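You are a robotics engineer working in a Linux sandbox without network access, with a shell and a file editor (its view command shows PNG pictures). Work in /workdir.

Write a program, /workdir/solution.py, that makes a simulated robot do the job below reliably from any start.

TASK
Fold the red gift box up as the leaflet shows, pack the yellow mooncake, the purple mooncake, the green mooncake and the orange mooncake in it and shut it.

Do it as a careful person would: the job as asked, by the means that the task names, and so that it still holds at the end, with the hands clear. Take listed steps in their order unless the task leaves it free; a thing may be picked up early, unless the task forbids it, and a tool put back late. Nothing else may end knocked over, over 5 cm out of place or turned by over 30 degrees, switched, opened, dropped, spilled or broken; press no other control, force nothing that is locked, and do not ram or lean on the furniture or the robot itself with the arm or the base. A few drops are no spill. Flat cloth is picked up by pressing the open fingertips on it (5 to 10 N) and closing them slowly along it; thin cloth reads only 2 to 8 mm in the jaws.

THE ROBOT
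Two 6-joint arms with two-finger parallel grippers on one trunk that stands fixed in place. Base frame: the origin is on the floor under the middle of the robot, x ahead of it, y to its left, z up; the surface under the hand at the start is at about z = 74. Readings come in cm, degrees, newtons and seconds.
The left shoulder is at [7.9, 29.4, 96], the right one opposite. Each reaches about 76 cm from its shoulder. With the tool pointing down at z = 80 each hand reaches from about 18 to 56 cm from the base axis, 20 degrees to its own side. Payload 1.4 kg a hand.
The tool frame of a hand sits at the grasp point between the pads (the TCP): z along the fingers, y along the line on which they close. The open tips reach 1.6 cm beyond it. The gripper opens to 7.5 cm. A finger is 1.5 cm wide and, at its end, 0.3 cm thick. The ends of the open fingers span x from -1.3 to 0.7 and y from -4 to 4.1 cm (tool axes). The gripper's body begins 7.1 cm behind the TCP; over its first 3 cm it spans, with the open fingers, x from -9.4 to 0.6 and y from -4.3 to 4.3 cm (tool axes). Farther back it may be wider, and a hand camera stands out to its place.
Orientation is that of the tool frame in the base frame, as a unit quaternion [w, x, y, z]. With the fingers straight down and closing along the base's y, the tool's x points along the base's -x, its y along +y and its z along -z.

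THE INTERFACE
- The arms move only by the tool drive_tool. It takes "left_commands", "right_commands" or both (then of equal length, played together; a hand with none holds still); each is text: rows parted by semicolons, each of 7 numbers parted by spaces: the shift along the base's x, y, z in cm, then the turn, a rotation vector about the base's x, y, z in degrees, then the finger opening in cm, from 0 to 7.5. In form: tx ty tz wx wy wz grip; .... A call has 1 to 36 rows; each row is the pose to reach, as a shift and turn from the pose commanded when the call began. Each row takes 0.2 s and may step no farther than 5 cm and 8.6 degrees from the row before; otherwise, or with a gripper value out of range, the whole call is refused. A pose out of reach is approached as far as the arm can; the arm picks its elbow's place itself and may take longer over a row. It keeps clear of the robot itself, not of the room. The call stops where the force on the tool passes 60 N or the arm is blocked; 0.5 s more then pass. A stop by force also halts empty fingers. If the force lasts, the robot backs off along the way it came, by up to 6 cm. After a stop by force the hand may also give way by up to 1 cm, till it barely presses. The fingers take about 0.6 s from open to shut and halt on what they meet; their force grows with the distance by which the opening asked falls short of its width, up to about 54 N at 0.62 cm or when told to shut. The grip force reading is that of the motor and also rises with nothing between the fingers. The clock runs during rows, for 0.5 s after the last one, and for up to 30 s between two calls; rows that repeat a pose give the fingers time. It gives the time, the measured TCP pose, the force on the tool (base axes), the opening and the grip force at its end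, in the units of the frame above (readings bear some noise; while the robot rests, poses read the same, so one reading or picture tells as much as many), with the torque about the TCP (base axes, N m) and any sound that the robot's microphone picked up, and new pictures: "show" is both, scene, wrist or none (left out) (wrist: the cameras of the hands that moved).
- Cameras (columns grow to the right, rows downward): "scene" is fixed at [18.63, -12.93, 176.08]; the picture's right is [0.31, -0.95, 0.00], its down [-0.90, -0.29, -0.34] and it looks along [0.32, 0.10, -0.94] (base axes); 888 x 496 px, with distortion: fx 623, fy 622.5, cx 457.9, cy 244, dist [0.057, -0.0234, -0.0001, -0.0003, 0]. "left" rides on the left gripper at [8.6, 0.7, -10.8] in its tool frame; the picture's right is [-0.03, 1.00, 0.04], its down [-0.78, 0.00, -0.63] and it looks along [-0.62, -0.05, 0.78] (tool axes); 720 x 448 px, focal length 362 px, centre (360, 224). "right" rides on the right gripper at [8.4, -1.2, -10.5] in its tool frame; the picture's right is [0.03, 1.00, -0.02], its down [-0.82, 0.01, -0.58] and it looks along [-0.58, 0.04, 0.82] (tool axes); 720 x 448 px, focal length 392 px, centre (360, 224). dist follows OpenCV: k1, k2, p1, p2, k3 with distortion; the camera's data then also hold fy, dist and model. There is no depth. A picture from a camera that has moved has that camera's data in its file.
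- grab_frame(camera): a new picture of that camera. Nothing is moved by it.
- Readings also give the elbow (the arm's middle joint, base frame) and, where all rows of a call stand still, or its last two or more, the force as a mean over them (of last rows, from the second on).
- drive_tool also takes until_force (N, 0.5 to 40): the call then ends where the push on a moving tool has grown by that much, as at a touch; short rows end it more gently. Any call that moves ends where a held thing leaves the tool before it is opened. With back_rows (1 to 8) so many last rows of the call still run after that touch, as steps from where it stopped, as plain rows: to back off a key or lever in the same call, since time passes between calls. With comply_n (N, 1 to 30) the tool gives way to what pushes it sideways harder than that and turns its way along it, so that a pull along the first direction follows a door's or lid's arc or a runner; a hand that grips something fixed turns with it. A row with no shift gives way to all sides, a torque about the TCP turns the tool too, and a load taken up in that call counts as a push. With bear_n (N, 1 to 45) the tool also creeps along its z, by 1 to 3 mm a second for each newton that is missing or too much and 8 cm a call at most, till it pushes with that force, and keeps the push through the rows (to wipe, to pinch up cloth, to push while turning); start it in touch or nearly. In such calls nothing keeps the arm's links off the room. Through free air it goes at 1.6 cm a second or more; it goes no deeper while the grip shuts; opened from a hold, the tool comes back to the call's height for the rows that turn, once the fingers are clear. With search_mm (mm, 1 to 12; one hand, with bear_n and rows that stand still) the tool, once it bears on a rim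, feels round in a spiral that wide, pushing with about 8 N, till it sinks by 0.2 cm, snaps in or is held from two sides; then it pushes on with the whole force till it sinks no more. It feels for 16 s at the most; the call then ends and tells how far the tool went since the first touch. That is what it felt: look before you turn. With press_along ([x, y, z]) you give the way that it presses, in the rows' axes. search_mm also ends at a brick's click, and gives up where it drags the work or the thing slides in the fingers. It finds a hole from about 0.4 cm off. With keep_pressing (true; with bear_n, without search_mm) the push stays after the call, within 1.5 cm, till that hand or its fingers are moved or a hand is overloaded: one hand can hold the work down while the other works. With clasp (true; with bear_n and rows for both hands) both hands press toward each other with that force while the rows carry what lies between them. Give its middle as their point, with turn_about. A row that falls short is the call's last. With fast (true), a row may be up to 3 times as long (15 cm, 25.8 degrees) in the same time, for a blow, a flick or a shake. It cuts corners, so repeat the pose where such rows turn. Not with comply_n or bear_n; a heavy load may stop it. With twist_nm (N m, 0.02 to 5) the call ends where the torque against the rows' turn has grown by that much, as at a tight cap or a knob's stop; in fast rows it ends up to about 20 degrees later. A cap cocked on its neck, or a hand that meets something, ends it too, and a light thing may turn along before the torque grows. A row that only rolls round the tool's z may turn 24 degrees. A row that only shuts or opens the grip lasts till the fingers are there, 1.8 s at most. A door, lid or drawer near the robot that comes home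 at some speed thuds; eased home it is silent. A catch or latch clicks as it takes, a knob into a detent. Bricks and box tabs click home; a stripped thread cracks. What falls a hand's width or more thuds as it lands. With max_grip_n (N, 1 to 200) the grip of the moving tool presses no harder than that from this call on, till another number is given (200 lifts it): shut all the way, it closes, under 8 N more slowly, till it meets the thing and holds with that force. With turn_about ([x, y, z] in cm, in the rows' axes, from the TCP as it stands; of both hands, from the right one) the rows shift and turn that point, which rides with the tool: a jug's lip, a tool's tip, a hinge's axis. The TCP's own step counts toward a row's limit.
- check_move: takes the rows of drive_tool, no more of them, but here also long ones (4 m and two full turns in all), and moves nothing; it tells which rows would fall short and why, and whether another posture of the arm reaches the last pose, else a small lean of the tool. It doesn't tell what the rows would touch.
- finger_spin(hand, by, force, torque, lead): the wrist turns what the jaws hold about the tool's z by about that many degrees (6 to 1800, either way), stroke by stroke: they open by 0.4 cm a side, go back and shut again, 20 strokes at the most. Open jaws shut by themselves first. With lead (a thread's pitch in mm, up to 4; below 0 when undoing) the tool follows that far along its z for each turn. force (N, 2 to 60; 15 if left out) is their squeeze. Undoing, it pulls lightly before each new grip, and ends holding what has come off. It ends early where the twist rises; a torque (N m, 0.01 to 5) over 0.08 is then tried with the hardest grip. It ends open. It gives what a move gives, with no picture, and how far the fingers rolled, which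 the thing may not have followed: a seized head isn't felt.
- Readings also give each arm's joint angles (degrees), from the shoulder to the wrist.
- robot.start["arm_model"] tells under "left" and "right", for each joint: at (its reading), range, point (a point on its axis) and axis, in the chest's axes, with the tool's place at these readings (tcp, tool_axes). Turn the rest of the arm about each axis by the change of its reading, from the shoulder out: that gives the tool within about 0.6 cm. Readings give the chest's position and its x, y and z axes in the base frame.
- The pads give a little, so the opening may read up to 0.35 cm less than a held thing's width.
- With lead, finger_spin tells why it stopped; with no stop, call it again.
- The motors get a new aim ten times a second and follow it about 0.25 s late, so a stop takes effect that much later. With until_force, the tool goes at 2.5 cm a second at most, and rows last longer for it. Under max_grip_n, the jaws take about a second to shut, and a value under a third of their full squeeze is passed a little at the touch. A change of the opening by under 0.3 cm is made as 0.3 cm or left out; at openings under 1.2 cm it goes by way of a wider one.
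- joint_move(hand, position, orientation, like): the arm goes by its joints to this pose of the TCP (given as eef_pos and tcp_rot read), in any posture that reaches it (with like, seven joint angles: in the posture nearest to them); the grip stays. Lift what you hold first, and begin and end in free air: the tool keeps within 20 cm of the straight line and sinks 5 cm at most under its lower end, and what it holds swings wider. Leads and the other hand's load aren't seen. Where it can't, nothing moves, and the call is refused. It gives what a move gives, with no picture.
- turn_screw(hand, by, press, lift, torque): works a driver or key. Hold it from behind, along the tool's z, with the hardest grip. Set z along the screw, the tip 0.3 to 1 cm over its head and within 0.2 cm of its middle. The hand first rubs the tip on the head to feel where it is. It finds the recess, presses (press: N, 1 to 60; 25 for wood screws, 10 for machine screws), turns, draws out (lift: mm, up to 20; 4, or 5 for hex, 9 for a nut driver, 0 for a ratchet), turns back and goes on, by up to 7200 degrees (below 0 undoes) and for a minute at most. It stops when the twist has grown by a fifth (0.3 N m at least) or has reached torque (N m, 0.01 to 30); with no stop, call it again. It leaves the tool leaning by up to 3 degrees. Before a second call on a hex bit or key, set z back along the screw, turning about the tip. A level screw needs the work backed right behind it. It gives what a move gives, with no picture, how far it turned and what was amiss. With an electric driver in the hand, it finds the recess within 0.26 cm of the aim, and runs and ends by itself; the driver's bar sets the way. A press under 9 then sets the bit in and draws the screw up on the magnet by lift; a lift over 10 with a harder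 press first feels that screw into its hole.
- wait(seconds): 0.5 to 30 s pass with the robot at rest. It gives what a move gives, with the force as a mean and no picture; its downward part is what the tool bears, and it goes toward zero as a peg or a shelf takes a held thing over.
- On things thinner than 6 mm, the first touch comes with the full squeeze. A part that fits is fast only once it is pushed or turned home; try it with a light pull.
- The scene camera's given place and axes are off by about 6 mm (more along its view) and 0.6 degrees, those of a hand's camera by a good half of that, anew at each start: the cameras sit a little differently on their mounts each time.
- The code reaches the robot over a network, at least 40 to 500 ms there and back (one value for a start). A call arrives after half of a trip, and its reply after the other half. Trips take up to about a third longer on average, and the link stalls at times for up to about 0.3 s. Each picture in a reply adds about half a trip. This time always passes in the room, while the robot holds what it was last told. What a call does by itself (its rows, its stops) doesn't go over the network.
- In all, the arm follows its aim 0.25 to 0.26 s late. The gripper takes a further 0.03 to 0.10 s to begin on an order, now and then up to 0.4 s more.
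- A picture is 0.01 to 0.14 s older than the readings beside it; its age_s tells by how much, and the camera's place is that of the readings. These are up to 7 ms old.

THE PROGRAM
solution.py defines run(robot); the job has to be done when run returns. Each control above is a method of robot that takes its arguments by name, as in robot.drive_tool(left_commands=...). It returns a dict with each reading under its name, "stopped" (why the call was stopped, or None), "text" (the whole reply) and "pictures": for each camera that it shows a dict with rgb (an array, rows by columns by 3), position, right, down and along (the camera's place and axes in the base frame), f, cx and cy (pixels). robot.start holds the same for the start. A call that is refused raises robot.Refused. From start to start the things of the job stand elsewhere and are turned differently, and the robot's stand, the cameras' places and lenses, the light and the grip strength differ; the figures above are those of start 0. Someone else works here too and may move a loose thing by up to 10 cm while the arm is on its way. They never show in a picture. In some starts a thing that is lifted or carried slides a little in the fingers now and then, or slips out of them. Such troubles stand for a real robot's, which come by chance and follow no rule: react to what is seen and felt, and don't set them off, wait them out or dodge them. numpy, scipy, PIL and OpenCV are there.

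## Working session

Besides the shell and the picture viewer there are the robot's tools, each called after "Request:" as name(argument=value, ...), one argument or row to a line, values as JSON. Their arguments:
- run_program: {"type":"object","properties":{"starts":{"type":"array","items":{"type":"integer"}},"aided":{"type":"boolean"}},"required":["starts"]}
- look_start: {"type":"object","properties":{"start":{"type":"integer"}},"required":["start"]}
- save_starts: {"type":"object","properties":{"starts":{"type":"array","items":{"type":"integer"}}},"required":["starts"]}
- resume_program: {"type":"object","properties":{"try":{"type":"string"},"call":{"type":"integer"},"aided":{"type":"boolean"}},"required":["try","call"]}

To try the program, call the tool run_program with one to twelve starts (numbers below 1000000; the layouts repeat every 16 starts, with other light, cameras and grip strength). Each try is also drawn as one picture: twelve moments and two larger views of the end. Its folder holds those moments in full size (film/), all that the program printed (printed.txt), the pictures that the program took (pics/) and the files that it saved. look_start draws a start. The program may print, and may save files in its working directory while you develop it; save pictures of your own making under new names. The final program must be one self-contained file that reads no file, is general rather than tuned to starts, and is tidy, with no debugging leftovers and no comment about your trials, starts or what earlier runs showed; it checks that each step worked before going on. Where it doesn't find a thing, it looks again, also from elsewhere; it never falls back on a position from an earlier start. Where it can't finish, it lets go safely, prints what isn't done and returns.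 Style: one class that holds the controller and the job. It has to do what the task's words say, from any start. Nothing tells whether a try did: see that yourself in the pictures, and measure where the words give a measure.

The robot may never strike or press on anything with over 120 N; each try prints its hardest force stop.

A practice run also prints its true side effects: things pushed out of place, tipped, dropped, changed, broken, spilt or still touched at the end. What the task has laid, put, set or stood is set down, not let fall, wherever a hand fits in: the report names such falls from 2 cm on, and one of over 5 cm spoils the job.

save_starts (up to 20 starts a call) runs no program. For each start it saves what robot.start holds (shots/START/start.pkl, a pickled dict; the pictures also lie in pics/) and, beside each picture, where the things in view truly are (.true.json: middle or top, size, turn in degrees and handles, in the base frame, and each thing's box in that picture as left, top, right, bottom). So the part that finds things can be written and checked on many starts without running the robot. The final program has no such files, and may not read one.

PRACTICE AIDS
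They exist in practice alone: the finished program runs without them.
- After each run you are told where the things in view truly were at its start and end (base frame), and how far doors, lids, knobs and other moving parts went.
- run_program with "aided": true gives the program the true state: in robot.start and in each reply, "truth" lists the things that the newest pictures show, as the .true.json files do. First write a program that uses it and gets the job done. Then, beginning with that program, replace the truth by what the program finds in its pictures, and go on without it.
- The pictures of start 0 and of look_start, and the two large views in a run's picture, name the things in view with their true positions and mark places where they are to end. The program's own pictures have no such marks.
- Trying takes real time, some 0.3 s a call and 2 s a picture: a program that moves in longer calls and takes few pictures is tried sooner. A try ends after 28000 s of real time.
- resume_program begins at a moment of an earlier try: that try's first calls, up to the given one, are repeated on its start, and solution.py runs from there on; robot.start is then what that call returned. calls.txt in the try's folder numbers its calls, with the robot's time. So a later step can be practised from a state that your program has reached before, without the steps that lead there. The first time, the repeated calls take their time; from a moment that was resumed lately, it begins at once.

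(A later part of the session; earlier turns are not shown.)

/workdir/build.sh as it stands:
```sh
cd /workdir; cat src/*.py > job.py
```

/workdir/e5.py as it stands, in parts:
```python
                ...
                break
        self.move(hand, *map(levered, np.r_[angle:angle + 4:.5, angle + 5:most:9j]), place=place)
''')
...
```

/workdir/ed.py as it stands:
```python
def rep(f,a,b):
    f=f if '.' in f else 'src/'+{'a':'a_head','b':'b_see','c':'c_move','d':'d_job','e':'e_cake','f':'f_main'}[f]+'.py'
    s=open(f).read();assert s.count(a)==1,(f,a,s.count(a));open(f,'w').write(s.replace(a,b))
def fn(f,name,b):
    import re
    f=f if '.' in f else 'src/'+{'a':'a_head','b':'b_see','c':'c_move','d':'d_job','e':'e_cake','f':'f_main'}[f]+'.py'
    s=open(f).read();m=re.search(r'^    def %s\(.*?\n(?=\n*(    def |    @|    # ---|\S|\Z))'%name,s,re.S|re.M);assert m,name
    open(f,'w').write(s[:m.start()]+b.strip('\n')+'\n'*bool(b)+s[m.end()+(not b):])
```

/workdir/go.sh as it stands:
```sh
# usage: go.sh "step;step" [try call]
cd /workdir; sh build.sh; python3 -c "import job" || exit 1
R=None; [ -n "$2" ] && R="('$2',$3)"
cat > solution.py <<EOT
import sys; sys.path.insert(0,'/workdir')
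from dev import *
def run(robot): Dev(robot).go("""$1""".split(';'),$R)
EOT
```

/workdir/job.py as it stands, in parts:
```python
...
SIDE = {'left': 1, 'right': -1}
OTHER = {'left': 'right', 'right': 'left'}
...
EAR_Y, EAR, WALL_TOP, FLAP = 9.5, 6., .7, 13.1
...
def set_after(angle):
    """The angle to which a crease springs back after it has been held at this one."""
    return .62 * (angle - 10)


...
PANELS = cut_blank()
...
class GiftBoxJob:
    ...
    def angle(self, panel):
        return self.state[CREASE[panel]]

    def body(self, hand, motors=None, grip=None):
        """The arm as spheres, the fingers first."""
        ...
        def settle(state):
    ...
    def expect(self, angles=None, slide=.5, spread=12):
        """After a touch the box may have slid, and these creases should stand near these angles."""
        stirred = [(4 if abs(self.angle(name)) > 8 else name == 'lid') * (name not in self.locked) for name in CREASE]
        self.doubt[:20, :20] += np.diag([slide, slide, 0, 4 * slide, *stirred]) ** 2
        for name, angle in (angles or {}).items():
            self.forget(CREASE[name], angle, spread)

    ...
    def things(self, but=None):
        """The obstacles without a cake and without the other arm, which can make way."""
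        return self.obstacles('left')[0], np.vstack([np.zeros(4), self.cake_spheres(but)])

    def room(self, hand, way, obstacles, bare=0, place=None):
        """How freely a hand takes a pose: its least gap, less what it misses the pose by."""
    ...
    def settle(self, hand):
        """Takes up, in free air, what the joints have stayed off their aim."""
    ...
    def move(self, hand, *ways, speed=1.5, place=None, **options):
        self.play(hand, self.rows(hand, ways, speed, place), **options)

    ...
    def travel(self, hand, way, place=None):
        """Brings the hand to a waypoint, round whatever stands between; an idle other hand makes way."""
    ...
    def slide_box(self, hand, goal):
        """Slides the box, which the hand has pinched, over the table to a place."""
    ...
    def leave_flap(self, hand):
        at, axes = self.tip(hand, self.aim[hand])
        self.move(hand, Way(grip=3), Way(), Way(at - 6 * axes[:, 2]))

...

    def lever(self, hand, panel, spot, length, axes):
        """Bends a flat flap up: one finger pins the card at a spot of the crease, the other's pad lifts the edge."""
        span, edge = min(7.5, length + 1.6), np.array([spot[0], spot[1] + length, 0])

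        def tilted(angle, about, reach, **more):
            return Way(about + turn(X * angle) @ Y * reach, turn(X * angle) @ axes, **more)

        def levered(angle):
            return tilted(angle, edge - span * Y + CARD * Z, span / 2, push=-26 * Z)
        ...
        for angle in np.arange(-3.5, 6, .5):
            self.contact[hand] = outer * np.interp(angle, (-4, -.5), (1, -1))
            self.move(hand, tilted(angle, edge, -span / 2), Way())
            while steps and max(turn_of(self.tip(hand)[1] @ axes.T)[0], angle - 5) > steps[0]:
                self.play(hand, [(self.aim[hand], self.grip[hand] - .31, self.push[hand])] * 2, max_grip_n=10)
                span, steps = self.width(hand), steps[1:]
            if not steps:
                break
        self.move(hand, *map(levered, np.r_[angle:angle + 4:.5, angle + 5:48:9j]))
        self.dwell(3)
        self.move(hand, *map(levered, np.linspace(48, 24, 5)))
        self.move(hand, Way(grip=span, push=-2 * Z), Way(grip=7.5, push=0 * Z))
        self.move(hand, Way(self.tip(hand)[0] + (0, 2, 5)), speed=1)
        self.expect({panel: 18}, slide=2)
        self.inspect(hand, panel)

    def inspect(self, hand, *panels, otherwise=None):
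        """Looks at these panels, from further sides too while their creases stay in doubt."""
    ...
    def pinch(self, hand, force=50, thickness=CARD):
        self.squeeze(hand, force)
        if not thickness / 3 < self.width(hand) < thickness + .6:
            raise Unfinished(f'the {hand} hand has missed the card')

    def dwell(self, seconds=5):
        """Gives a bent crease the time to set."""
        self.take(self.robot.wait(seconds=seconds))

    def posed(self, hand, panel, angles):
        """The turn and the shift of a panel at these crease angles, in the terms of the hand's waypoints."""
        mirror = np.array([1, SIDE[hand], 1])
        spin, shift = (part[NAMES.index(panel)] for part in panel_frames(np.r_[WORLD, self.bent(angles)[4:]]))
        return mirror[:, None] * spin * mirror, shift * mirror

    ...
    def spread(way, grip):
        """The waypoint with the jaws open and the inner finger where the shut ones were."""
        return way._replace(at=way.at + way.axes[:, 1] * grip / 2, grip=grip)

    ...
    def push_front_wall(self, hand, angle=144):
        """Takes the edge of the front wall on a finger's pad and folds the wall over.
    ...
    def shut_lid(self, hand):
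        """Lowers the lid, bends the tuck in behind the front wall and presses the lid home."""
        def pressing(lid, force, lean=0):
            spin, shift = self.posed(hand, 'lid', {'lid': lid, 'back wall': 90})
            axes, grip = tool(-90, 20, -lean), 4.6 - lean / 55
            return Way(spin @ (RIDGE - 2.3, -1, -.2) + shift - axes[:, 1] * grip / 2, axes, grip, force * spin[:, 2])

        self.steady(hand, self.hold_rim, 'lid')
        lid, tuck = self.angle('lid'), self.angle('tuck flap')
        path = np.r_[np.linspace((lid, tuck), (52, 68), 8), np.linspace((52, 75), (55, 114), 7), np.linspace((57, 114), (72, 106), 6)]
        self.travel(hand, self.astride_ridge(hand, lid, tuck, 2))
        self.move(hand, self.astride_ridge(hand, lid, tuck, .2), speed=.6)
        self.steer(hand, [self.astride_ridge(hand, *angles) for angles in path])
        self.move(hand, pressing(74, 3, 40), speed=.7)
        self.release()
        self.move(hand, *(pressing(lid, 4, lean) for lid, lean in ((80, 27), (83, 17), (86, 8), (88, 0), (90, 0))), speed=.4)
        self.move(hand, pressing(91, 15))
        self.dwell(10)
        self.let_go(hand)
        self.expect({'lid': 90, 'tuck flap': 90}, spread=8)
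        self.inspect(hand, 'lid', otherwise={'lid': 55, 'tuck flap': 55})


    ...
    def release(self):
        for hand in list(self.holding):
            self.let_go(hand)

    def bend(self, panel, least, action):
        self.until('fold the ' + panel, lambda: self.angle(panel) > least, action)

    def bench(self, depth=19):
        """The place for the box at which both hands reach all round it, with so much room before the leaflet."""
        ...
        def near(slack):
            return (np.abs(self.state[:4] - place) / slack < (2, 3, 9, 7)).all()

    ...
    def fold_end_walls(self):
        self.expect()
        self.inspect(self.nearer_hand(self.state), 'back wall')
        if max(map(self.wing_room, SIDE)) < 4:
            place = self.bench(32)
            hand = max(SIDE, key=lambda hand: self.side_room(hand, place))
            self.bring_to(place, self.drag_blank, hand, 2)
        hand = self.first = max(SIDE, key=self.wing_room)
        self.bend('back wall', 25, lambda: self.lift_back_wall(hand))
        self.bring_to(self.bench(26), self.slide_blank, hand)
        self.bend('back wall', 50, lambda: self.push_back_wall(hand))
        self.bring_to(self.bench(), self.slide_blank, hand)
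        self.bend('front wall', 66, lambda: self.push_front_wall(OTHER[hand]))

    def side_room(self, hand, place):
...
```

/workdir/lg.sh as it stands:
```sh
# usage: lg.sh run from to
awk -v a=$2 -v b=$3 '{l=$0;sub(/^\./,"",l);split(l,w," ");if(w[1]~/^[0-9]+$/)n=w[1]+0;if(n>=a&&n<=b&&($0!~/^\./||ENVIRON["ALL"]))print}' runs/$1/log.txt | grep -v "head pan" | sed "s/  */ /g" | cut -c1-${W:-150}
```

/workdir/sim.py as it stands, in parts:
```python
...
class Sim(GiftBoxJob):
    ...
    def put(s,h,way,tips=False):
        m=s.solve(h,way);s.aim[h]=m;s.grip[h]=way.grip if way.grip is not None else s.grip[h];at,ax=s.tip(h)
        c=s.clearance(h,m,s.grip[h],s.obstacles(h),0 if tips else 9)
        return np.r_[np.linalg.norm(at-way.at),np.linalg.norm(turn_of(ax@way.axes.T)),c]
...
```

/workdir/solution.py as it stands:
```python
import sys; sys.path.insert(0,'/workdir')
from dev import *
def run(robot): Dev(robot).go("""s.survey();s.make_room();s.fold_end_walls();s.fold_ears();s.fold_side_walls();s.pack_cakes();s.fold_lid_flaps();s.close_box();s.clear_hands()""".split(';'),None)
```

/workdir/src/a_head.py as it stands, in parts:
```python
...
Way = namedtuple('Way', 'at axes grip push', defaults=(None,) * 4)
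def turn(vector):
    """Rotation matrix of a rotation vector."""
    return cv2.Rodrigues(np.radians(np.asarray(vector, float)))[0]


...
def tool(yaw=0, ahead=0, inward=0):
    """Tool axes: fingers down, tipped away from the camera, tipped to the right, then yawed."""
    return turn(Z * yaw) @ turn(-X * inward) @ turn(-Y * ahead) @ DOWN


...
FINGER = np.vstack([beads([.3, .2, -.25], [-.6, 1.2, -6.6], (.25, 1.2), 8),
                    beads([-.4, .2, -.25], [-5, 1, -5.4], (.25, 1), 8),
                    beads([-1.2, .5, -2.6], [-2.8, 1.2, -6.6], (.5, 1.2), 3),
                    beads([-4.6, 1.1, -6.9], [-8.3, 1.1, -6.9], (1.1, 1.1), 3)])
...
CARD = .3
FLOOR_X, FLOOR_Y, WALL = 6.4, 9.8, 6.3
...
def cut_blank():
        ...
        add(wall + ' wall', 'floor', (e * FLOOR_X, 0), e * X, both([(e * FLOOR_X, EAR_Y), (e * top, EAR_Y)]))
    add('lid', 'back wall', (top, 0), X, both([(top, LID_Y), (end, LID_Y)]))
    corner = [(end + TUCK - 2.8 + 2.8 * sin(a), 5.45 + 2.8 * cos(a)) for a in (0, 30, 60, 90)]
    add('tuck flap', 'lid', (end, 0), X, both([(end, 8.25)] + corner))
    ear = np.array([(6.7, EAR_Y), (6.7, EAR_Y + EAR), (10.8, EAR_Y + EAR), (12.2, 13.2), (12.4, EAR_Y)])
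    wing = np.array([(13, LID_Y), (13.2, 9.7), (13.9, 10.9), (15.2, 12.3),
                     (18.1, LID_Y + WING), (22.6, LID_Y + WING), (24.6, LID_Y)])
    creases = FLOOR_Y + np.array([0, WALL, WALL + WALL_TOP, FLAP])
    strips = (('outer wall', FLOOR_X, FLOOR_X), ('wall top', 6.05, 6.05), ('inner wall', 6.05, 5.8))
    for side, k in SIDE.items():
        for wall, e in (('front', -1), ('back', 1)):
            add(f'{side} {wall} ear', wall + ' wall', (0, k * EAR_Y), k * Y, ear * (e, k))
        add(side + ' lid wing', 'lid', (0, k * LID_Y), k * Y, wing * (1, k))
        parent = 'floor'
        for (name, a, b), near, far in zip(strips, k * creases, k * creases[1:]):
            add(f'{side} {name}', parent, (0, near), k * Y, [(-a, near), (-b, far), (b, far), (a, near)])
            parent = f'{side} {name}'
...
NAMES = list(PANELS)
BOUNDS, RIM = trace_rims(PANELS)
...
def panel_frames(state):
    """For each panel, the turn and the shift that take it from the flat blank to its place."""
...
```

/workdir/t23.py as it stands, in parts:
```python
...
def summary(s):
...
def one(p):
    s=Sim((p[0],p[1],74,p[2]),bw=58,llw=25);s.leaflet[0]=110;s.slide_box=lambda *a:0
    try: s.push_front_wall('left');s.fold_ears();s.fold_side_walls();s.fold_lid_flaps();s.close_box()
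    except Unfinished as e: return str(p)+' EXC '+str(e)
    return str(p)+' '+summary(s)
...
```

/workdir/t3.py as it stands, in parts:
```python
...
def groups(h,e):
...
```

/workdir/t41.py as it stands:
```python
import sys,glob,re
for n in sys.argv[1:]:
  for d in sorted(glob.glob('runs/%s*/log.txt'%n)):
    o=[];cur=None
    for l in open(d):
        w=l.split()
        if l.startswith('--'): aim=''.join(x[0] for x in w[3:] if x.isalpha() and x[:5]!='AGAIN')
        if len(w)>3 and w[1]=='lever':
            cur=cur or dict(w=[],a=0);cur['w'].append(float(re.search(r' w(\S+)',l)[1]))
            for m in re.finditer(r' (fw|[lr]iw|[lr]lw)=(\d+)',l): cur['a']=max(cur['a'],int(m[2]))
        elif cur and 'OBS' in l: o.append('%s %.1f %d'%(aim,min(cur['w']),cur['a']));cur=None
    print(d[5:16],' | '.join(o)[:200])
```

```bash
cd /workdir && cat > t48.py <<'E'
import sys,glob,re
for d in sorted(glob.glob('runs/%s_start*'%sys.argv[1])):
    L=open(d+'/log.txt').read().split('\n');box=None;fw=bw=0;on=False;o=''
    for l in L:
        m=re.search(r'box\((\S+) (\S+) \S+ (\S+) t(\d+)',l)
        if m: box=[float(x) for x in m.groups()]
        if 'OBS' not in l:
            m=re.search(r' fw=(-?\d+)',l);fw=int(m[1]) if m else fw
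            m=re.search(r' bw=(-?\d+)',l);bw=int(m[1]) if m else bw
        if l.startswith(('-- fold the front wall','== s.push_front')): on=True;b0=box;o=d[-2:]+' bw%d %s'%(bw,box and box[:3]);k=0;mx=0
        elif on and box:
            b0=b0 or box;dd='(%.1f %.1f %d t%d)fw%d'%(box[0]-b0[0],box[1]-b0[1],box[2]-b0[2],box[3],fw)
            if 'push_fron' in l:
                k+=1
                if k==2: o+=' %s rock%d'%(l.split()[2],box[3])
            if 'hold_down' in l: o+=' held'+dd
            if 'follow' in l or 'steer' in l: last=dd
            if 'OBS' in l and k>2 or 'NOTE' in l: print(o,'end',last,'->',fw,'bw',bw,'NOTE' if 'NOTE' in l else '');on=False
E
python3 t48.py 132; grep -n "def body" -A16 src/b_see.py; grep -n "^FINGER\|^PALM\|^HAND\|^CAMERA\|^WRIST\|_LINK\|^TRUNK\|^EYE\|^HEEL\|^STIFF" -A2 src/a_head.py | cut -c1-220
```

```text
32 bw59 [44.1, 2.5, 1.0] r rock11 held(-0.2 -0.3 0 t0)fw28 end (0.4 -0.6 4 t0)fw139 -> 83 bw 55 
34 bw63 [40.5, -8.1, 8.0] l rock11 held(0.0 0.5 -2 t0)fw28 end (0.0 0.5 -2 t0)fw139 -> 84 bw 60 NOTE
36 bw65 [42.8, 2.0, -3.0] r rock10 held(0.5 -0.6 0 t0)fw24 end (0.5 -0.6 0 t0)fw139 -> 83 bw 62 
37 bw58 [43.4, -0.7, -2.0] r rock12 held(0.7 -1.1 0 t0)fw20 end (0.7 -1.1 0 t0)fw137 -> 81 bw 55 
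42 bw66 [45.3, 0.1, 0.0] r rock10 held(0.2 -0.8 -1 t0)fw25 end (0.4 -0.9 1 t0)fw139 -> 83 bw 63 
43 bw63 [44.1, 2.5, 0.0] r rock9 held(1.1 -0.4 2 t0)fw18 end (1.1 -0.4 2 t0)fw135 -> 80 bw 60 
44 bw58 [44.8, -2.1, -1.0] l rock12 held(0.2 0.4 -2 t0)fw22 end (0.2 0.4 -2 t0)fw138 -> 82 bw 56 
45 bw56 [42.5, 0.0, 6.0] l rock10 held(1.2 0.0 -2 t0)fw19 end (1.2 0.0 -2 t0)fw65 -> 36 bw 53 
45 bw53 [43.7, 0.0, 4.0] l rock4 held(0.4 0.0 0 t0)fw36 end (0.4 0.0 0 t0)fw141 -> 85 bw 42 
49 bw62 [43.1, 6.6, -12.0] r rock8 held(2.6 -2.0 7 t0)fw7 end (2.6 -2.0 7 t0)fw0 -> 0 bw 59 NOTE
49 bw59 [45.7, 4.6, -5.0] r rock9 held(3.5 -0.3 4 t0)fw0 end (3.5 -0.3 4 t0)fw0 -> 0 bw 56 
49 bw56 [49.2, 4.3, -1.0] r rock8 held(3.1 -0.2 4 t0)fw0 end (3.1 -0.2 4 t0)fw0 -> 0 bw 54 
54 bw61 [44.3, 2.9, 1.0] r rock11 held(1.0 -0.8 0 t1)fw16 end (2.6 -0.5 4 t0)fw63 -> 34 bw 59 
54 bw59 [46.4, 2.5, 4.0] r rock6 held(0.3 0.0 0 t0)fw39 end (2.5 0.2 5 t0)fw64 -> 38 bw 50 
54 bw50 [48.5, 2.8, 8.0] r rock7 held(0.2 0.2 0 t0)fw38 end (2.2 0.6 4 t0)fw65 -> 39 bw 45 
55 bw62 [45.0, 3.0, 0.0] r rock11 held(0.3 -0.2 1 t0)fw26 end (0.3 -0.2 1 t0)fw139 -> 83 bw 60 
57 bw60 [42.7, 0.4, 3.0] r rock10 held(0.0 0.0 1 t0)fw26 end (0.0 0.0 1 t0)fw140 -> 84 bw 58 
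62:    def body(self, hand, motors=None, grip=None):
63-        """The arm as spheres, the fingers first."""
64-        motors = self.motors(hand) if motors is None else motors
65-        finger = FINGER + (0, (self.width(hand) if grip is None or hand in self.carried else grip) / 2, 0, 0)
66-        load = [(x, y, -.6 * x - .5, 1.3) for x in (-1.8, 1.8) for y in (-1.9, 1.9) if hand in self.carried]
67-        gripper = np.vstack([finger, finger * (1, -1, 1, 1), PALM * (1, SIDE[hand], 1, 1), *load])
68-        parts = zip((gripper, WRIST, LOWER_LINK, UPPER_LINK), true_links(self.state, hand, motors)[::-1])
69-        return np.vstack([np.c_[part[:, :3] @ axes.T + at, part[:, 3]] for part, (at, axes) in parts])
70-
71-    # ------------------------------------------------------------------------ seeing
72-
73-    def camera_pose(self, state, view):
74-        picture = view.picture
75-        at = np.array(picture['position'], float)
76-        axes = np.array([picture['right'], picture['down'], picture['along']], float).T
77-        if view.camera in SIDE:
78-            read, read_axes = links(view.camera, view.motors)[3]
71:UPPER_ARM, FOREARM, WRIST_LINK = 26.4, np.array([24.5, 0, 6]), 7.4
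72:WRIST_TO_TIP, TCP_TO_TIP = np.array([4.4, 0, 18.23]), 1.6
73-LOWEST = np.array([-146, -86, -72, -176, -86, -115.])
74-HIGHEST = np.array([146, 116, 83, -3, 86, 115.])
75:STIFFNESS = np.array([80, 80, 80, 10, 10, 10.])        # N m per radian
76-
77:FINGER = np.vstack([beads([.3, .2, -.25], [-.6, 1.2, -6.6], (.25, 1.2), 8),
78-                    beads([-.4, .2, -.25], [-5, 1, -5.4], (.25, 1), 8),
79-                    beads([-1.2, .5, -2.6], [-2.8, 1.2, -6.6], (.5, 1.2), 3),
--
81:FINGER_EDGES = np.array([[x, k * (.35 + .28 * up), -up] for up in np.arange(0, 6.1, .25)
82-                         for x in (.55, -.65 - up) for k in (1, -1)])
83:PALM = np.vstack([beads([x, -3.2, -9], [x, 3.2, -9], (1.2, 1.2), 4) for x in (-.6, -3.1, -5.7, -8.2)]
84-                 + [beads([-4.4, 0, -12.1], [-4.4, 0, -19.6], (3, 3), 4),
85-                    beads([0, .3, -13.3], [7, .9, -13.3], (.8, .8), 5), [[9, 1, -13.3, 2]]])
86:HEEL = np.array([.6, 0, -8.7])                         # the palm's edge on the camera's side
87:EYE = np.array([8.4, .8, -12.3])
88:WRIST = np.array([[8, 0, -7.4, 3.4], [6, 0, -7.4, 3.4], [3, 0, -3, 3], [0, -1, 0, 3.6], [0, 1, 0, 3.6]])
89:LOWER_LINK = beads([3, 0, 6], [22, 0, 6], (3.3, 3), 7)
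90:UPPER_LINK = beads([0, 0, 10], [0, 0, UPPER_ARM], (4.2, 4.5), 5)
91:TRUNK = np.array([[-10, -43.7, 76.5], [17.6, 43.7, 86.8]])      # with the gap that the robot keeps
92-
93-
--
106:    tip = knuckle - WRIST_LINK * wrist[:, 2] + axes @ WRIST_TO_TIP
107-    return (root, upper), (elbow, fore), (knuckle, wrist), (tip, axes)
108-
--
125:    out = np.hypot(*centre[:2]) - 2 + WRIST_LINK * sin(pitch)
126:    up = centre[2] + WRIST_LINK * cos(pitch)
127-    fore = np.linalg.norm(FOREARM)
128-    bend = (out ** 2 + up ** 2 - UPPER_ARM ** 2 - fore ** 2) / (2 * UPPER_ARM * fore)
```

```bash
cd /workdir && cat > t49.py <<'E'
from t23 import *
def way(s,th,a,y,h=3):
    spin,shift=s.posed('left','front wall',{'front wall':th})
    return Way(spin@(-FLOOR_X-h,y,CARD/2)+shift,turn(Y*(th-90))@tool(-90,a),.3)
print(np.round(turn(Y*-44)@tool(-90,22)-tool(-90,22,-44),2).max())
for a,y in ((20,6),(28,6)):
  for p in ((44,0,0),(44,0,10),(44,0,20),(40,0,0),(40,0,10),(40,0,20),(36,0,0),(36,0,10),(40,6,0),(40,6,10),(40,6,20),(36,6,10),(40,-6,10),(36,-6,10)):
    s=Sim((p[0],p[1],74,p[2]),bw=63,llw=25,fw=142);s.leaflet[0]=110
    r=s.put('left',way(s,142,a,y));print(a,p,r[:2],'table %.1f'%r[4],s.aim['left'].round(),s.near('left',2.5,4))
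E
python3 t49.py | cut -c1-200; grep -n "^def tool" -A8 src/a_head.py
```

```text
0.0
20 (44, 0, 0) [ 0.1 15.6] table 5.3 [-23.  75. -49.  -3. -39. -61.] fw:0.1 l:-2.7 tf:0.4 lfe:0.4 llw:-2.4
20 (44, 0, 10) [0.  8.5] table 4.5 [-23.  77. -48.  -3. -44. -55.] fw:0.2 bw:2.0 l:-2.8 tf:-0.9 lfe:0.7 llw:-1.4
20 (44, 0, 20) [0. 1.] table 3.7 [-22.  78. -48.  -3. -49. -50.] fw:0.6 bw:1.2 l:-2.6 tf:-1.9 lfe:1.3 lbe:2.4 llw:-1.4
20 (40, 0, 0) [0.  9.4] table 4.7 [-26.  72. -40.  -3. -40. -63.] fw:0.2 bw:2.2 l:-2.9 tf:-1.1 lfe:0.7 llw:-1.9
20 (40, 0, 10) [0.  2.4] table 3.9 [-25.  74. -39.  -3. -45. -58.] fw:0.5 bw:1.3 l:-2.9 tf:-2.0 lfe:1.2 llw:-1.1
20 (40, 0, 20) [0. 0.] table 3.6 [-24.  68. -25. -16. -50. -48.] fw:0.6 bw:1.1 l:-2.7 tf:-1.9 lfe:1.4 lbe:2.4 llw:-1.5
20 (36, 0, 0) [0.  3.4] table 4.0 [-28.  70. -31.  -3. -41. -65.] fw:0.5 bw:1.5 l:-3.1 tf:-2.1 lfe:1.1 llw:-0.8
20 (36, 0, 10) [0. 0.] table 3.6 [-27.  67. -23. -11. -46. -57.] fw:0.6 bw:1.1 l:-2.8 tf:-2.1 lfe:1.4 lbe:2.4 llw:-1.5
20 (40, 6, 0) [0.  8.6] table 4.7 [-19.  68. -30.  -3. -35. -70.] fw:0.3 bw:2.2 l:-2.6 tf:-1.7 lfe:0.9 llw:-1.9
20 (40, 6, 10) [0.  2.2] table 3.9 [-18.  70. -29.  -3. -41. -66.] fw:0.5 bw:1.4 l:-2.8 tf:-2.2 lfe:1.2 llw:-1.1
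20 (40, 6, 20) [0. 0.] table 3.6 [-17.  65. -19. -13. -46. -58.] fw:0.6 bw:1.1 l:-2.8 tf:-2.1 lfe:1.4 lbe:2.4 llw:-1.5
20 (36, 6, 10) [0. 0.] table 3.6 [-20.  64. -15. -10. -42. -66.] fw:0.6 bw:1.1 l:-2.2 tf:-2.9 lfe:1.4 lbe:2.4 llw:-1.5
20 (40, -6, 10) [0.  3.6] table 3.9 [-31.  80. -52.  -3. -48. -49.] fw:0.5 bw:1.4 l:-1.9 tf:-1.7 lfe:1.1 llw:-1.1
20 (36, -6, 10) [0. 0.] table 3.6 [-34.  73. -36.  -9. -49. -49.] fw:0.6 bw:1.1 l:-2.7 tf:-1.9 lfe:1.4 lbe:2.4 llw:-1.5
28 (44, 0, 0) [ 0.1 11.6] table 4.6 [-21.  76. -48.  -3. -45. -62.] fw:-0.1 bw:2.5 l:-1.9 tf:0.9 lfe:0.1 llw:-3.0
28 (44, 0, 10) [0.  3.8] table 3.7 [-21.  78. -47.  -3. -50. -57.] fw:0.2 bw:1.3 l:-2.1 tf:-1.6 lfe:0.5 llw:-2.3
28 (44, 0, 20) [0. 0.] table 3.3 [-21.  71. -32. -16. -54. -47.] fw:0.4 bw:0.9 l:-2.4 tf:-1.6 lfe:0.8 lbe:2.2 llw:-2.5
28 (40, 0, 0) [0.  5.6] table 4.0 [-23.  73. -38.  -3. -45. -65.] fw:0.1 bw:1.6 l:-1.9 tf:-1.5 lfe:0.4 llw:-2.5
28 (40, 0, 10) [0. 0.] table 3.3 [-23.  71. -32.  -8. -50. -58.] fw:0.4 bw:0.9 l:-3.0 tf:-1.5 lfe:0.8 lbe:2.2 llw:-2.5
28 (40, 0, 20) [0. 0.] table 3.3 [-22.  61. -12. -29. -55. -44.] fw:0.4 bw:0.9 l:-2.1 tf:-1.6 lfe:0.8 lbe:2.2 llw:-2.5
28 (36, 0, 0) [0. 0.] table 3.3 [-26.  71. -29.  -4. -46. -67.] fw:0.4 bw:0.9 l:-2.3 tf:-2.0 lfe:0.8 lbe:2.2 llw:-2.5
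28 (36, 0, 10) [0. 0.] table 3.3 [-25.  62. -12. -20. -52. -56.] fw:0.4 bw:0.9 l:-3.1 tf:-1.6 lfe:0.8 lbe:2.2 llw:-2.5
28 (40, 6, 0) [0.  5.7] table 4.1 [-16.  69. -29.  -3. -41. -72.] fw:0.1 bw:1.7 l:-1.9 tf:-1.4 lfe:0.4 llw:-3.0
28 (40, 6, 10) [0. 0.] table 3.3 [-15.  69. -25.  -6. -46. -67.] fw:0.4 bw:0.9 l:-2.3 tf:-2.0 lfe:0.8 lbe:2.2 llw:-2.5
28 (40, 6, 20) [0. 0.] table 3.3 [-15.  60.  -9. -22. -51. -56.] fw:0.4 bw:0.9 l:-3.1 tf:-1.6 lfe:0.8 lbe:2.2 llw:-2.5
28 (36, 6, 10) [0. 0.] table 3.3 [-17.  60.  -7. -16. -47. -66.] fw:0.4 bw:0.9 l:-2.4 tf:-2.0 lfe:0.8 lbe:2.2 llw:-2.5
28 (40, -6, 10) [0. 0.] table 3.3 [-29.  76. -43.  -9. -54. -49.] fw:0.4 bw:0.9 l:-2.5 tf:-1.7 lfe:0.8 lbe:2.2 llw:-2.5
28 (36, -6, 10) [0. 0.] table 3.3 [-32.  65. -21. -24. -54. -45.] fw:0.4 bw:0.9 l:-2.2 tf:-1.6 lfe:0.8 lbe:2.2 llw:-2.5
58:def tool(yaw=0, ahead=0, inward=0):
59-    """Tool axes: fingers down, tipped away from the camera, tipped to the right, then yawed."""
60-    return turn(Z * yaw) @ turn(-X * inward) @ turn(-Y * ahead) @ DOWN
61-
62-
63-def beads(start, end, radii, count):
64-    """A row of spheres, each as x, y, z, radius."""
65-    return np.c_[np.linspace(start, end, count), np.linspace(*radii, count)]
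66-
```

```bash
cd /workdir && cat > t49.py <<'E'
from t23 import *
def way(s,th,a,y,h=3):
    spin,shift=s.posed('left','front wall',{'front wall':th})
    return Way(spin@(-FLOOR_X-h,y,CARD/2)+shift,turn(Y*(th-90))@tool(-90,a),.3)
def parts(s,h='left'):
    b=s.body(h);n=2*len(FINGER);nm=['fing']*n+['palm']*16+['motor']*4+['rod']*5+['cam']+['wrist']*5+['fore']*7+['up']*5
    T,S=panel_frames(s.state);o={}
    for i,k in enumerate(NAMES):
        if 'front' in k or k=='floor' or 'right' in k or k.endswith(('outer wall','top','inner wall')): continue
        l=(b[:,:3]-S[i])@T[i];out=np.maximum((BOUNDS[i,:,:2]@l[:,:2].T-BOUNDS[i,:,2:]).max(0),0)
        g=np.where(out>0,np.hypot(out,l[:,2]-.15),l[:,2]-.15)-.15-b[:,3]
        for x,v in zip(nm,g):
            if v<min(1.5,o.get(x,(9,))[0]): o[x]=v,''.join(w[0] for w in k.split())
    return ' '.join('%s/%s:%.1f'%(x,k,v) for x,(v,k) in o.items())
for th in (142,134):
 for a,y,h in ((28,6,3),(28,9,3),(28,12,3),(35,9,3),(35,12,3),(42,9,3),(42,12,3),(48,9,3),(48,12,3),(35,12,1.5),(42,12,1.5)):
  for p in ((41,0,5),):
    s=Sim((p[0],p[1],74,p[2]),bw=61,llw=25,fw=th);s.leaflet[0]=110
    r=s.put('left',way(s,th,a,y,h));print(th,a,y,h,r[:2],'table %.1f'%r[4],s.aim['left'].round()[3:],parts(s))
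E
python3 t49.py | cut -c1-200; sed -n 12,57p src/a_head.py | cut -c1-170
```

```text
142 28 6 3 [0.  3.3] table 3.7 [ -3. -48. -62.] palm/l:1.5 motor/llw:-1.4 wrist/l:-7.0
142 28 9 3 [0. 3.] table 3.7 [ -3. -46. -66.] palm/l:1.5 wrist/llw:-8.0 motor/llw:-1.5
142 28 12 3 [0. 3.] table 3.7 [ -3. -44. -70.] palm/llw:1.1 motor/llw:0.1 wrist/llw:-9.5
142 35 9 3 [0. 0.] table 2.7 [ -3. -51. -68.] palm/l:1.0 motor/llw:-1.1 wrist/llw:-9.4
142 35 12 3 [0.  0.4] table 2.8 [ -3. -49. -72.] palm/llw:0.5 motor/llw:1.1 wrist/llw:0.5
142 42 9 3 [0. 0.] table 1.6 [-10. -56. -68.] palm/llw:0.7 motor/llw:0.7 wrist/llw:-10.1
142 42 12 3 [0. 0.] table 1.6 [ -8. -54. -73.] palm/llw:0.7 wrist/llw:1.3
142 48 9 3 [0. 0.] table 0.6 [-17. -61. -67.] palm/llw:0.5 wrist/llw:0.4
142 48 12 3 [0. 0.] table 0.6 [-12. -58. -73.] palm/lbe:1.1
142 35 12 1.5 [0. 0.] table 1.8 [ -7. -49. -72.] wrist/llw:-0.8
142 42 12 1.5 [0. 0.] table 0.7 [-12. -54. -72.] wrist/llw:1.4
134 28 6 3 [0. 0.] table 4.8 [-11. -45. -61.] wrist/l:-5.0 motor/llw:0.7
134 28 9 3 [0. 0.] table 4.8 [-11. -43. -65.] wrist/llw:-5.9 motor/llw:0.1
134 28 12 3 [0. 0.] table 4.8 [-11. -42. -69.] motor/llw:1.3 wrist/llw:-7.5
134 35 9 3 [0. 0.] table 3.7 [-18. -49. -65.] wrist/llw:-6.8 motor/llw:1.0
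134 35 12 3 [0. 0.] table 3.7 [-16. -47. -70.] wrist/llw:0.6
134 42 9 3 [0. 0.] table 2.4 [-25. -54. -64.] wrist/llw:-0.6
134 42 12 3 [0. 0.] table 2.4 [-21. -52. -70.] 
134 48 9 3 [0. 0.] table 1.2 [-31. -59. -63.] wrist/llw:0.9
134 48 12 3 [0. 0.] table 1.2 [-26. -57. -70.] 
134 35 12 1.5 [0. 0.] table 2.7 [-20. -47. -69.] wrist/llw:0.3
134 42 12 1.5 [0. 0.] table 1.3 [-25. -52. -69.] 
import numpy as np
from scipy.spatial import cKDTree
from scipy.spatial.distance import cdist
from scipy.spatial.transform import Rotation

X, Y, Z = np.eye(3)
SIDE = {'left': 1, 'right': -1}
OTHER = {'left': 'right', 'right': 'left'}
CAKE_HUES = {'purple': (210, 353), 'green': (62, 200), 'yellow': (7, 62), 'orange': (7, 62)}    # the last two go alike
TABLE, TABLE_HALF = 74, 62
CAKE_HEIGHT = 2.4
CAKE_GRIP = 2       # N; well under what dents a cake, as the jaws pass it at the touch
SLOPES = (22, 42)   # of the fingers, to pass the front wall and the open lid with a cake
ANY_SLOPE = (25, 12, 40, 0, 52, -15)
LEAFLET_HALF, LEAFLET_LENGTH, LEAFLET_LEAN = 21, 29.7, 27

# A waypoint; what is left out stays as it was.  `push` is the force that the fingertips exert.
Way = namedtuple('Way', 'at axes grip push', defaults=(None,) * 4)


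def turn(vector):
    """Rotation matrix of a rotation vector."""
    return cv2.Rodrigues(np.radians(np.asarray(vector, float)))[0]


def turn_of(matrix):
    """Rotation vector of a rotation matrix."""
    return Rotation.from_matrix(matrix).as_rotvec(degrees=True)


def sin(angle):
    return np.sin(np.radians(angle))


def cos(angle):
    return np.cos(np.radians(angle))


def bearing(x, y):
    return np.degrees(np.arctan2(y, x))


def wrap(angle, period=360):
    return (angle + period / 2) % period - period / 2
```

```bash
cd /workdir && sh lg.sh 132_start49 235 256 | grep -v settle | cut -c1-130; sh lg.sh 132_start49 288 306 | grep -v settle | cut -c1-130; grep -n "^FLOOR_X\|^EAR_Y\|^WALL\|^LID_Y\|^CARD\|ear'" src/a_head.py | cut -c1-200; python3 -c "
from job import *
print(PANELS['left front ear'].outline, PANELS['front wall'].outline,PANELS['left lid wing'].outline)"
```

```text
 235 OBS ls 0.95 0.2,-0.3,0.1,-0.5 bw=61 llw=19 liw=26? 0.3s
-- fold the front wall 235 
 236 travel l 8.7,17.4,10.9 e -0.2,0.3,-0.1 w4.0 LIM4 
 237 take_flap l 10.6,11.2,10.0 e -0.1,-0.2,-0.1 w4.0 
 242 squeeze l 10.8,11.4,10.7 e 0.1,-0.0,0.6 w0.2 
 244 push_fron l 14.2,11.4,9.5 e 0.3,0.0,1.5 w0.2 LIM3 box(45.5 4.5 74.2 -4 t8) bw=52
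 245 push_fron r -11.7,4.2,2.4 e -0.0,0.2,-0.0 w5.4 
 247 push_fron r -7.5,4.0,2.8 e 0.2,-0.0,0.1 w5.4 
 248 push_fron l 13.1,11.1,11.3 e 0.7,-0.3,2.1 w0.2 LIM3 box(45.6 4.7 74.0 -6 t3) bw=59 llw=14
 249 leave_fla l 10.9,16.7,12.0 e 0.0,-0.2,1.1 w3.0 LIM3 box(45.6 4.7 73.7 -6 t3) llw=17
 250 travel l 1.6,5.7,4.1 e -0.6,-0.1,-0.2 w7.0 LIM34 
 251 hold_down l 1.0,5.8,-0.5 e -1.2,0.0,-0.8 w7.0 box(45.7 4.6 73.3 -5 t0) fw=7
 252 follow r -7.2,4.3,3.3 e 0.4,0.3,-0.3 w5.4 F2.6 fw=14
 253 follow r -6.1,4.3,5.4 e 1.3,0.3,1.1 w5.3 F2.5 fw=0
 254 follow r -6.0,3.8,5.9 e 0.9,-0.2,0.9 w5.0 F1.2 
 255 follow r -5.5,4.0,6.4 e 1.2,-0.0,0.9 w5.0 F1.7 
 256 follow r -4.8,4.1,7.1 e 1.4,0.1,1.1 w5.0 F2.1 
 288 OBS ls 0.91 -0.0,-0.1,0.1,-0.7 bw=59 llw=16 liw=27 0.3s
-- fold the front wall 288 AGAIN1
 289 travel l 9.5,17.7,11.2 e -0.2,0.5,0.5 w4.0 LIM4 
 290 take_flap l 11.0,11.3,9.9 e -0.2,-0.1,0.1 w4.0 
 295 squeeze l 10.9,11.3,9.6 e -0.3,-0.1,-0.3 w0.2 
 297 push_fron l 15.0,11.5,9.4 e 0.7,0.0,1.8 w0.2 LIM3 box(47.7 3.1 75.0 1 t15) bw=53 lid=3 llw=14
 298 push_fron r -11.8,4.0,2.3 e -0.1,0.0,-0.1 w5.4 box(48.9 3.4 74.3 1 t9) lid=-1
 301 push_fron r -7.7,3.9,2.8 e -0.1,-0.1,0.1 w5.4 
 302 push_fron l 13.6,11.6,10.0 e 0.7,0.2,1.1 w0.2 LIM3 box(50.1 4.6 74.6 -1 t4) bw=56
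 303 leave_fla l 12.0,17.6,10.8 e 0.3,0.4,0.6 w3.0 LIM3 box(49.2 4.3 73.3 -1 t0)
 304 travel l 1.7,5.8,4.0 e -0.5,-0.0,-0.3 w7.0 LIM3 
 306 follow r -5.8,3.2,5.8 e 1.7,-0.8,2.2 w5.4 F2.6 
153:CARD = .3
154:FLOOR_X, FLOOR_Y, WALL = 6.4, 9.8, 6.3
155:EAR_Y, EAR, WALL_TOP, FLAP = 9.5, 6., .7, 13.1
156:LID_Y, LID, WING, TUCK = 8.76, 12.5, 5.35, 5.8
191:            add(f'{side} {wall} ear', wall + ' wall', (0, k * EAR_Y), k * Y, ear * (e, k))
310:TRAVEL = {'ear': (-75, 126), 'wall': (0, 92), 'lid': (0, 94), 'flap': (0, 106)}     # where other than 0 to 126
[[ -6.7   9.5]
 [ -6.7  15.5]
 [-10.8  15.5]
 [-12.2  13.2]
 [-12.4   9.5]] [[ -6.4   9.5]
 [-12.7   9.5]
 [-12.7  -9.5]
 [ -6.4  -9.5]] [[13.    8.76]
 [13.2   9.7 ]
 [13.9  10.9 ]
 [15.2  12.3 ]
 [18.1  14.11]
 [22.6  14.11]
 [24.6   8.76]]
```

```bash
cd /workdir && python3 t41.py 132 | cut -c1-200 | head -20; sh lg.sh 132_start37 216 262 | cut -c1-110 | head -50
```

```text
132_start32 bw 5.4 52 | liw 5.9 47 | riw 5.8 51
132_start34 bw 5.3 52 | liw 6.1 50 | riw 6.2 52
132_start36 bw 5.5 60 | liw 5.9 52 | riw 5.9 51
132_start37 bw 5.3 51 | liw 5.8 0 | liw 5.9 0 | liw 6.1 51 | riw 5.8 48
132_start42 bw 5.5 48 | liw 6.0 50 | riw 6.3 50
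132_start43 bw 5.3 52 | liw 6.1 49 | riw 6.1 49
132_start44 bw 5.4 57 | liw 5.9 52 | riw 6.3 49
132_start45 bw 5.3 48 | liw 5.9 49 | riw 5.9 50
132_start49 liw 6.0 52 | bw 5.3 57
132_start54 bw 5.4 51
132_start55 bw 5.7 58 | liw 6.2 52 | riw 5.8 50
132_start57 bw 5.4 54 | liw 6.2 52 | riw 6.1 51
 216 let_go l 0.8,6.8,6.9 e 0.2,0.0,-0.0 w7.0 box(43.9 -1.4 75.0 -1 t0)
== s.fold_ears() from call 216 t 360.7
-- fold the left inner wall 216 
 219 lever l 0.1,20.1,1.2 e -0.2,0.0,-0.1 w7.5 
 220 settle l 0.4,20.0,1.3 e 0.1,-0.0,-0.0 w7.5 
 221 lever l 1.1,18.2,0.9 e 0.8,-0.2,0.7 w7.5 box(44.2 -2.9 75.0 -2 t0)
 222 lever l 0.3,18.4,0.1 e 0.0,0.1,-0.2 w7.5 
 223 lever l 0.2,18.4,-0.2 e -0.1,0.2,-0.4 w7.5 
 224 lever l 0.3,18.4,-0.2 e -0.0,0.2,-0.4 w7.5 
 225 lever l 0.3,18.5,-0.2 e -0.0,0.3,-0.4 w7.2 
 226 lever l 0.2,18.6,-0.2 e -0.1,0.4,-0.4 w6.9 
 227 lever l 0.2,18.8,-0.2 e -0.1,0.5,-0.4 w6.6 
 228 lever l 0.2,19.0,-0.3 e -0.1,0.7,-0.5 w6.2 
 229 lever l 0.2,19.0,-0.3 e -0.1,0.8,-0.5 w5.9 
 230 lever l 0.7,17.5,2.0 e 0.4,-0.6,-0.5 w5.8 
 232 lever l 0.4,18.5,1.1 e 0.1,-0.3,-0.3 w5.9 
 233 lever l 1.0,19.1,2.1 e 0.7,0.3,0.6 w7.5 box(44.3 -3.3 75.0 -2 t0)
 234 lever l 1.2,21.1,7.3 e 0.2,0.0,0.2 w7.5 
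 237 OBS ls 0.81 -0.4,-0.6,-0.2,-0.4 fw=82 bw=52 llw=28 0.4s
-- fold the left inner wall 237 AGAIN1
 240 lever l 0.2,20.0,1.1 e -0.1,-0.1,-0.1 w7.5 
 241 settle l 0.5,20.0,1.2 e 0.2,-0.1,-0.0 w7.5 
 242 settle l 0.1,20.1,1.0 e -0.2,0.1,-0.3 w7.5 
 243 settle l 0.0,20.2,1.0 e -0.3,0.1,-0.3 w7.5 
 244 settle l 0.5,20.0,1.3 e 0.2,-0.1,0.0 w7.5 
 245 lever l 1.2,18.2,0.8 e 0.9,-0.3,0.7 w7.5 box(44.4 -4.3 75.0 -2 t0)
 246 lever l 0.5,18.1,0.2 e 0.2,-0.1,-0.1 w7.5 bw=53
 247 lever l 0.3,18.2,-0.1 e -0.0,0.0,-0.4 w7.5 
 248 lever l 0.3,18.2,-0.2 e 0.0,0.1,-0.4 w7.5 
 249 lever l 0.3,18.3,-0.3 e 0.0,0.1,-0.4 w7.5 
 250 lever l 0.4,18.5,-0.3 e 0.1,0.3,-0.5 w7.2 
 251 lever l 0.4,18.5,-0.3 e 0.1,0.4,-0.5 w6.9 
 252 lever l 0.4,18.6,-0.2 e 0.1,0.5,-0.3 w6.5 
 253 lever l 0.4,18.7,-0.2 e 0.1,0.5,-0.4 w6.2 
 254 lever l 0.3,18.7,-0.2 e 0.0,0.5,-0.4 w5.9 
 255 lever l 0.8,17.3,2.0 e 0.5,-0.7,-0.4 w5.9 
 257 lever l 0.4,18.3,1.1 e 0.1,-0.4,-0.4 w6.0 
 258 lever l 1.0,18.7,2.0 e 0.7,-0.1,0.5 w7.5 box(44.4 -4.7 75.0 -2 t0)
 259 lever l 1.0,20.6,7.3 e 0.0,-0.0,0.2 w7.5 box(44.1 -4.4 75.0 -1 t0)
 262 OBS ls 0.81 -0.5,-0.6,-0.2,-0.5 fw=82? bw=52 llw=28 0.4s
-- fold the left inner wall 262 AGAIN2
```

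```bash
cd /workdir && cp -r src src_132 && python3 - <<'E'
from ed import *
fn('d','push_front_wall','''    def astride_corner(self, hand, wall, fold=0):
        """The waypoint with the jaws astride the corner of a front ear, leaning out so far that they pass the lid."""
        ear = hand + ' front ear'
        spin, shift = self.posed(hand, ear, {'front wall': wall, ear: fold})
        return Way(spin @ (-9, 11.3, CARD / 2) + shift, spin @ turn(-Y * 90) @ tool(-90, 44), 0, -wall / 40 * Z)

    def under_corner(self, hand, wall=38, fold=20):
        way = self.astride_corner(hand, wall, fold)
        return self.spread(Way(way.at - 2.1 * way.axes[:, 1], way.axes), 6)

    def fold_front_wall(self, hand, angle=143):
        """Bends an ear up, pinches it and turns the front wall by it, with the box slid to where the wrist gets round."""
        ear, wall = hand + ' front ear', self.angle('front wall')
        if wall < 22:
            self.bend(ear, 18, lambda: self.lever(hand, ear, (-8.8, EAR_Y), EAR, tool(0, 15), 58))
        start = max(wall, 38), 20 if wall < 38 else self.angle(ear)
        under = self.under_corner(hand, *start)
        self.travel(hand, under._replace(at=under.at + (0, 5, 3)))
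        self.move(hand, Way(under.at + (0, 4.5, .3)), speed=.7)
        self.settle(hand)
        self.move(hand, under, Way(self.astride_corner(hand, *start).at, grip=CARD), speed=.5)
        self.pinch(hand)
        self.move(hand, *(self.astride_corner(hand, *angles) for angles in np.linspace(start, (90, 0), 6)), speed=.7)
        self.slide_box(hand, np.r_[41, self.state[1:3], 5 * SIDE[hand]])
        self.move(hand, *(self.astride_corner(hand, a) for a in np.linspace(90, angle, 6)), speed=.7)
        self.dwell(8)
        self.move(hand, *(self.astride_corner(hand, a) for a in np.linspace(angle, 86, 6)), speed=.7)
        self.expect({'front wall': set_after(angle), ear: 5})
        self.slide_box(hand, self.bench())
        self.move(hand, Way(push=0 * Z))
        self.leave_flap(hand)
        self.inspect(hand, 'front wall')
''')
rep('d','def lever(self, hand, panel, spot, length, axes):','def lever(self, hand, panel, spot, length, axes, most=48):')
rep('d','angle + 5:48:9j','angle + 5:most:9j')
rep('d','np.linspace(48, 24, 5)','np.linspace(most, most / 2, 5)')
rep('f',"""        self.bend('front wall', 66, lambda: self.push_front_wall(OTHER[hand]))
""","""        self.release()
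        self.bend('front wall', 66, lambda: self.fold_front_wall(max(SIDE, key=self.corner_room)))

    def corner_room(self, hand):
        return self.room(hand, self.under_corner(hand), self.things(), 9) - .3 * (hand == self.first)
""")
rep('f',"lambda: self.angle(panel) > least, action)","lambda: self.angle(panel) > least, action, 4)")
E
sh build.sh; cat > t46.py <<'E'
from t23 import *
for p in ((41,-8.3,8),(44,0,0),(41,6,-9),(46,-4,-5),(40,0,0),(42,0,0),(43,6.6,-12)):
    s=Sim((p[0],p[1],74,p[2]),bw=60,llw=25);s.leaflet[0]=p[0]+21;s.table_front=-48;s.bend=lambda p,l,a:a()
    r=s.corner_room('left')
    try: s.fold_front_wall('left')
    except Unfinished as e: print(e)
    print(p,'%.1f'%r,summary(s),[w.replace('fold_front_wall','') for w in s.warn if 'table' in w and 'lever' not in w])
E
python3 t46.py 2>&1 | cut -c1-400 | tail -20
```

```text
(41, -8.3, 8) 0.3 lever:l trunk-1.5 | lever:l deg20 | fold_front_wall:l trunk-0.2 | pinch:l trunk-0.2 []
(44, 0, 0) 1.7  []
(41, 6, -9) 0.8  []
(46, -4, -5) 1.7  []
(40, 0, 0) 1.7 lever:l trunk-0.7 []
(42, 0, 0) 1.7  []
(43, 6.6, -12) -0.2 fold_front_wall:l deg10 []
```

```bash
cd /workdir && python3 - <<'E'
from ed import *
fn('f','corner_room','''    def corner_room(self, hand):
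        ways = [Way(np.array([-8.8, 11, 1]), tool(0, 15, inward), 7, -26 * Z) for inward in (0, -58)] + [self.under_corner(hand)]
        return sum(self.room(hand, way, self.things(), 9) for way in ways) - .5 * (hand == self.first)
''')
E
sh build.sh; sed -i "s/r=s.corner_room('left')/r=s.corner_room('left')-s.corner_room('right');h='left' if r>0 else 'right'/; s/s.fold_front_wall('left')/s.fold_front_wall(h)/" t46.py; python3 t46.py 2>&1 | cut -c1-400 | tail -20; sh go.sh "s.release();s.fold_front_wall(max(SIDE,key=s.corner_room))" 132_start54 256
```

```text
(41, -8.3, 8) -9.1 fold_front_wall:r deg8 []
(44, 0, 0) -0.5  []
(41, 6, -9) 8.8  []
(46, -4, -5) 0.1  []
(40, 0, 0) -0.5 lever:r trunk-0.7 []
(42, 0, 0) -0.5  []
(43, 6.6, -12) 7.6 fold_front_wall:l deg10 []
```

Request:
resume_program(
  try="132_start54",
  call=256,
  aided=true,
)

```text
start 54: the program ran to its end; ended at 649 s after 109 calls; force stops 0; side effects: none; picture: runs/133_start54/film.png
truly, at the start (base frame, cm): red gift box middle [45.2, 13.5, 73.2], turned -53.0 degrees; yellow mooncake middle [69.6, -20.7, 74.2], turned 40.0 degrees; red gift box inside top [45.5, 13.8, 73.4], turned -53.0 degrees; purple mooncake middle [53.0, 47.0, 74.2], turned -135.0 degrees; green mooncake middle [58.6, -10.8, 74.2], turned 88.0 degrees; orange mooncake middle [39.5, 40.7, 74.2], turned -163.0 degrees; red gift box left inner wall middle [33.1, 29.3, 73.2], turned to 0.0 degrees (shut 90.0, open 0.0); red gift box left wall top middle [35.2, 26.6, 73.2], turned to 0.0 degrees (shut 90.0, open 0.0); red gift box left back ear middle [45.2, 29.1, 73.2], turned to 0.0 degrees (shut 90.0, open 0.0); red gift box left outer wall middle [37.3, 23.9, 73.2], turned to 0.0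 degrees (shut 90.0, open 0.0); red gift box left lid wing middle [53.6, 33.9, 73.2], turned to 0.0 degrees (shut 90.0, open 0.0)
truly, at the end (base frame, cm): red gift box middle [51.7, -6.2, 73.2], turned -152.0 degrees; yellow mooncake middle [52.6, -33.1, 74.2], turned -6.0 degrees; red gift box inside top [51.9, -6.5, 73.4], turned -152.0 degrees; purple mooncake middle [41.4, 52.4, 74.2], turned -148.0 degrees; orange mooncake middle [32.4, 62.3, 74.2], turned -129.0 degrees; red gift box right front ear middle [38.5, -5.8, 76.9], turned to 46.5 degrees (shut 90.0, open 0.0); red gift box front wall middle [47.8, 1.1, 75.7], turned to 53.2 degrees (shut 90.0, open 0.0); red gift box right outer wall middle [40.2, -12.3, 73.2], turned to -0.0 degrees (shut 90.0, open 0.0); red gift box right wall top middle [37.1, -13.9, 73.2], turned to 0.1 degrees (shut 90.0, open 0.0); red gift box right inner wall middle [34.1, -15.6, 73.2], turned to 0.0 degrees (shut 90.0, open 0.0); red gift box left front ear middle [58.7, 6.9, 75.6], turned to -0.3 degrees (shut 90.0, open 0.0); red gift box right back ear middle [44.8, -19.6, 75.3], turned to -0.0 degrees (shut 90.0, open 0.0); red gift box back wall middle [55.8, -13.8, 75.4], turned to 43.7 degrees (shut 90.0, open 0.0); red gift box right lid wing middle [49.3, -25.2, 81.9], turned to -0.6 degrees (shut 90.0, open 0.0); red gift box lid middle [59.0, -19.9, 81.8], turned to -1.3 degrees (shut 90.0, open 0.0); red gift box left outer wall middle [63.1, -0.1, 73.2], turned to 0.3 degrees (shut 90.0, open 0.0)
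truly, parts that move: red gift box left inner wall turns from 90 (shut) to 0 (open) degrees: 0 at the start, 0 to 0 on the way, -0 at the end; red gift box left wall top turns from 90 (shut) to 0 (open) degrees: 0 at the start, 0 to 0 on the way, -0 at the end; red gift box left back ear turns from 90 (shut) to 0 (open) degrees: 0 at the start, 0 to 1.4 on the way, 1.4 at the end; red gift box left outer wall turns from 90 (shut) to 0 (open) degrees: 0 at the start, 0 to 2.3 on the way, 0.3 at the end; red gift box left lid wing turns from 90 (shut) to 0 (open) degrees: 0 at the start, 0 to 51 on the way, 26.4 at the end; red gift box right front ear turns from 90 (shut) to 0 (open) degrees: -0 at the start, -0 to 81.4 on the way, 46.5 at the end; red gift box left front ear turns from 90 (shut) to 0 (open) degrees: -0 at the start, -1 to -0 on the way, -0.3 at the end; red gift box back wall turns from 90 (shut) to 0 (open) degrees: -0 at the start, -0 to 115 on the way, 43.7 at the end
```

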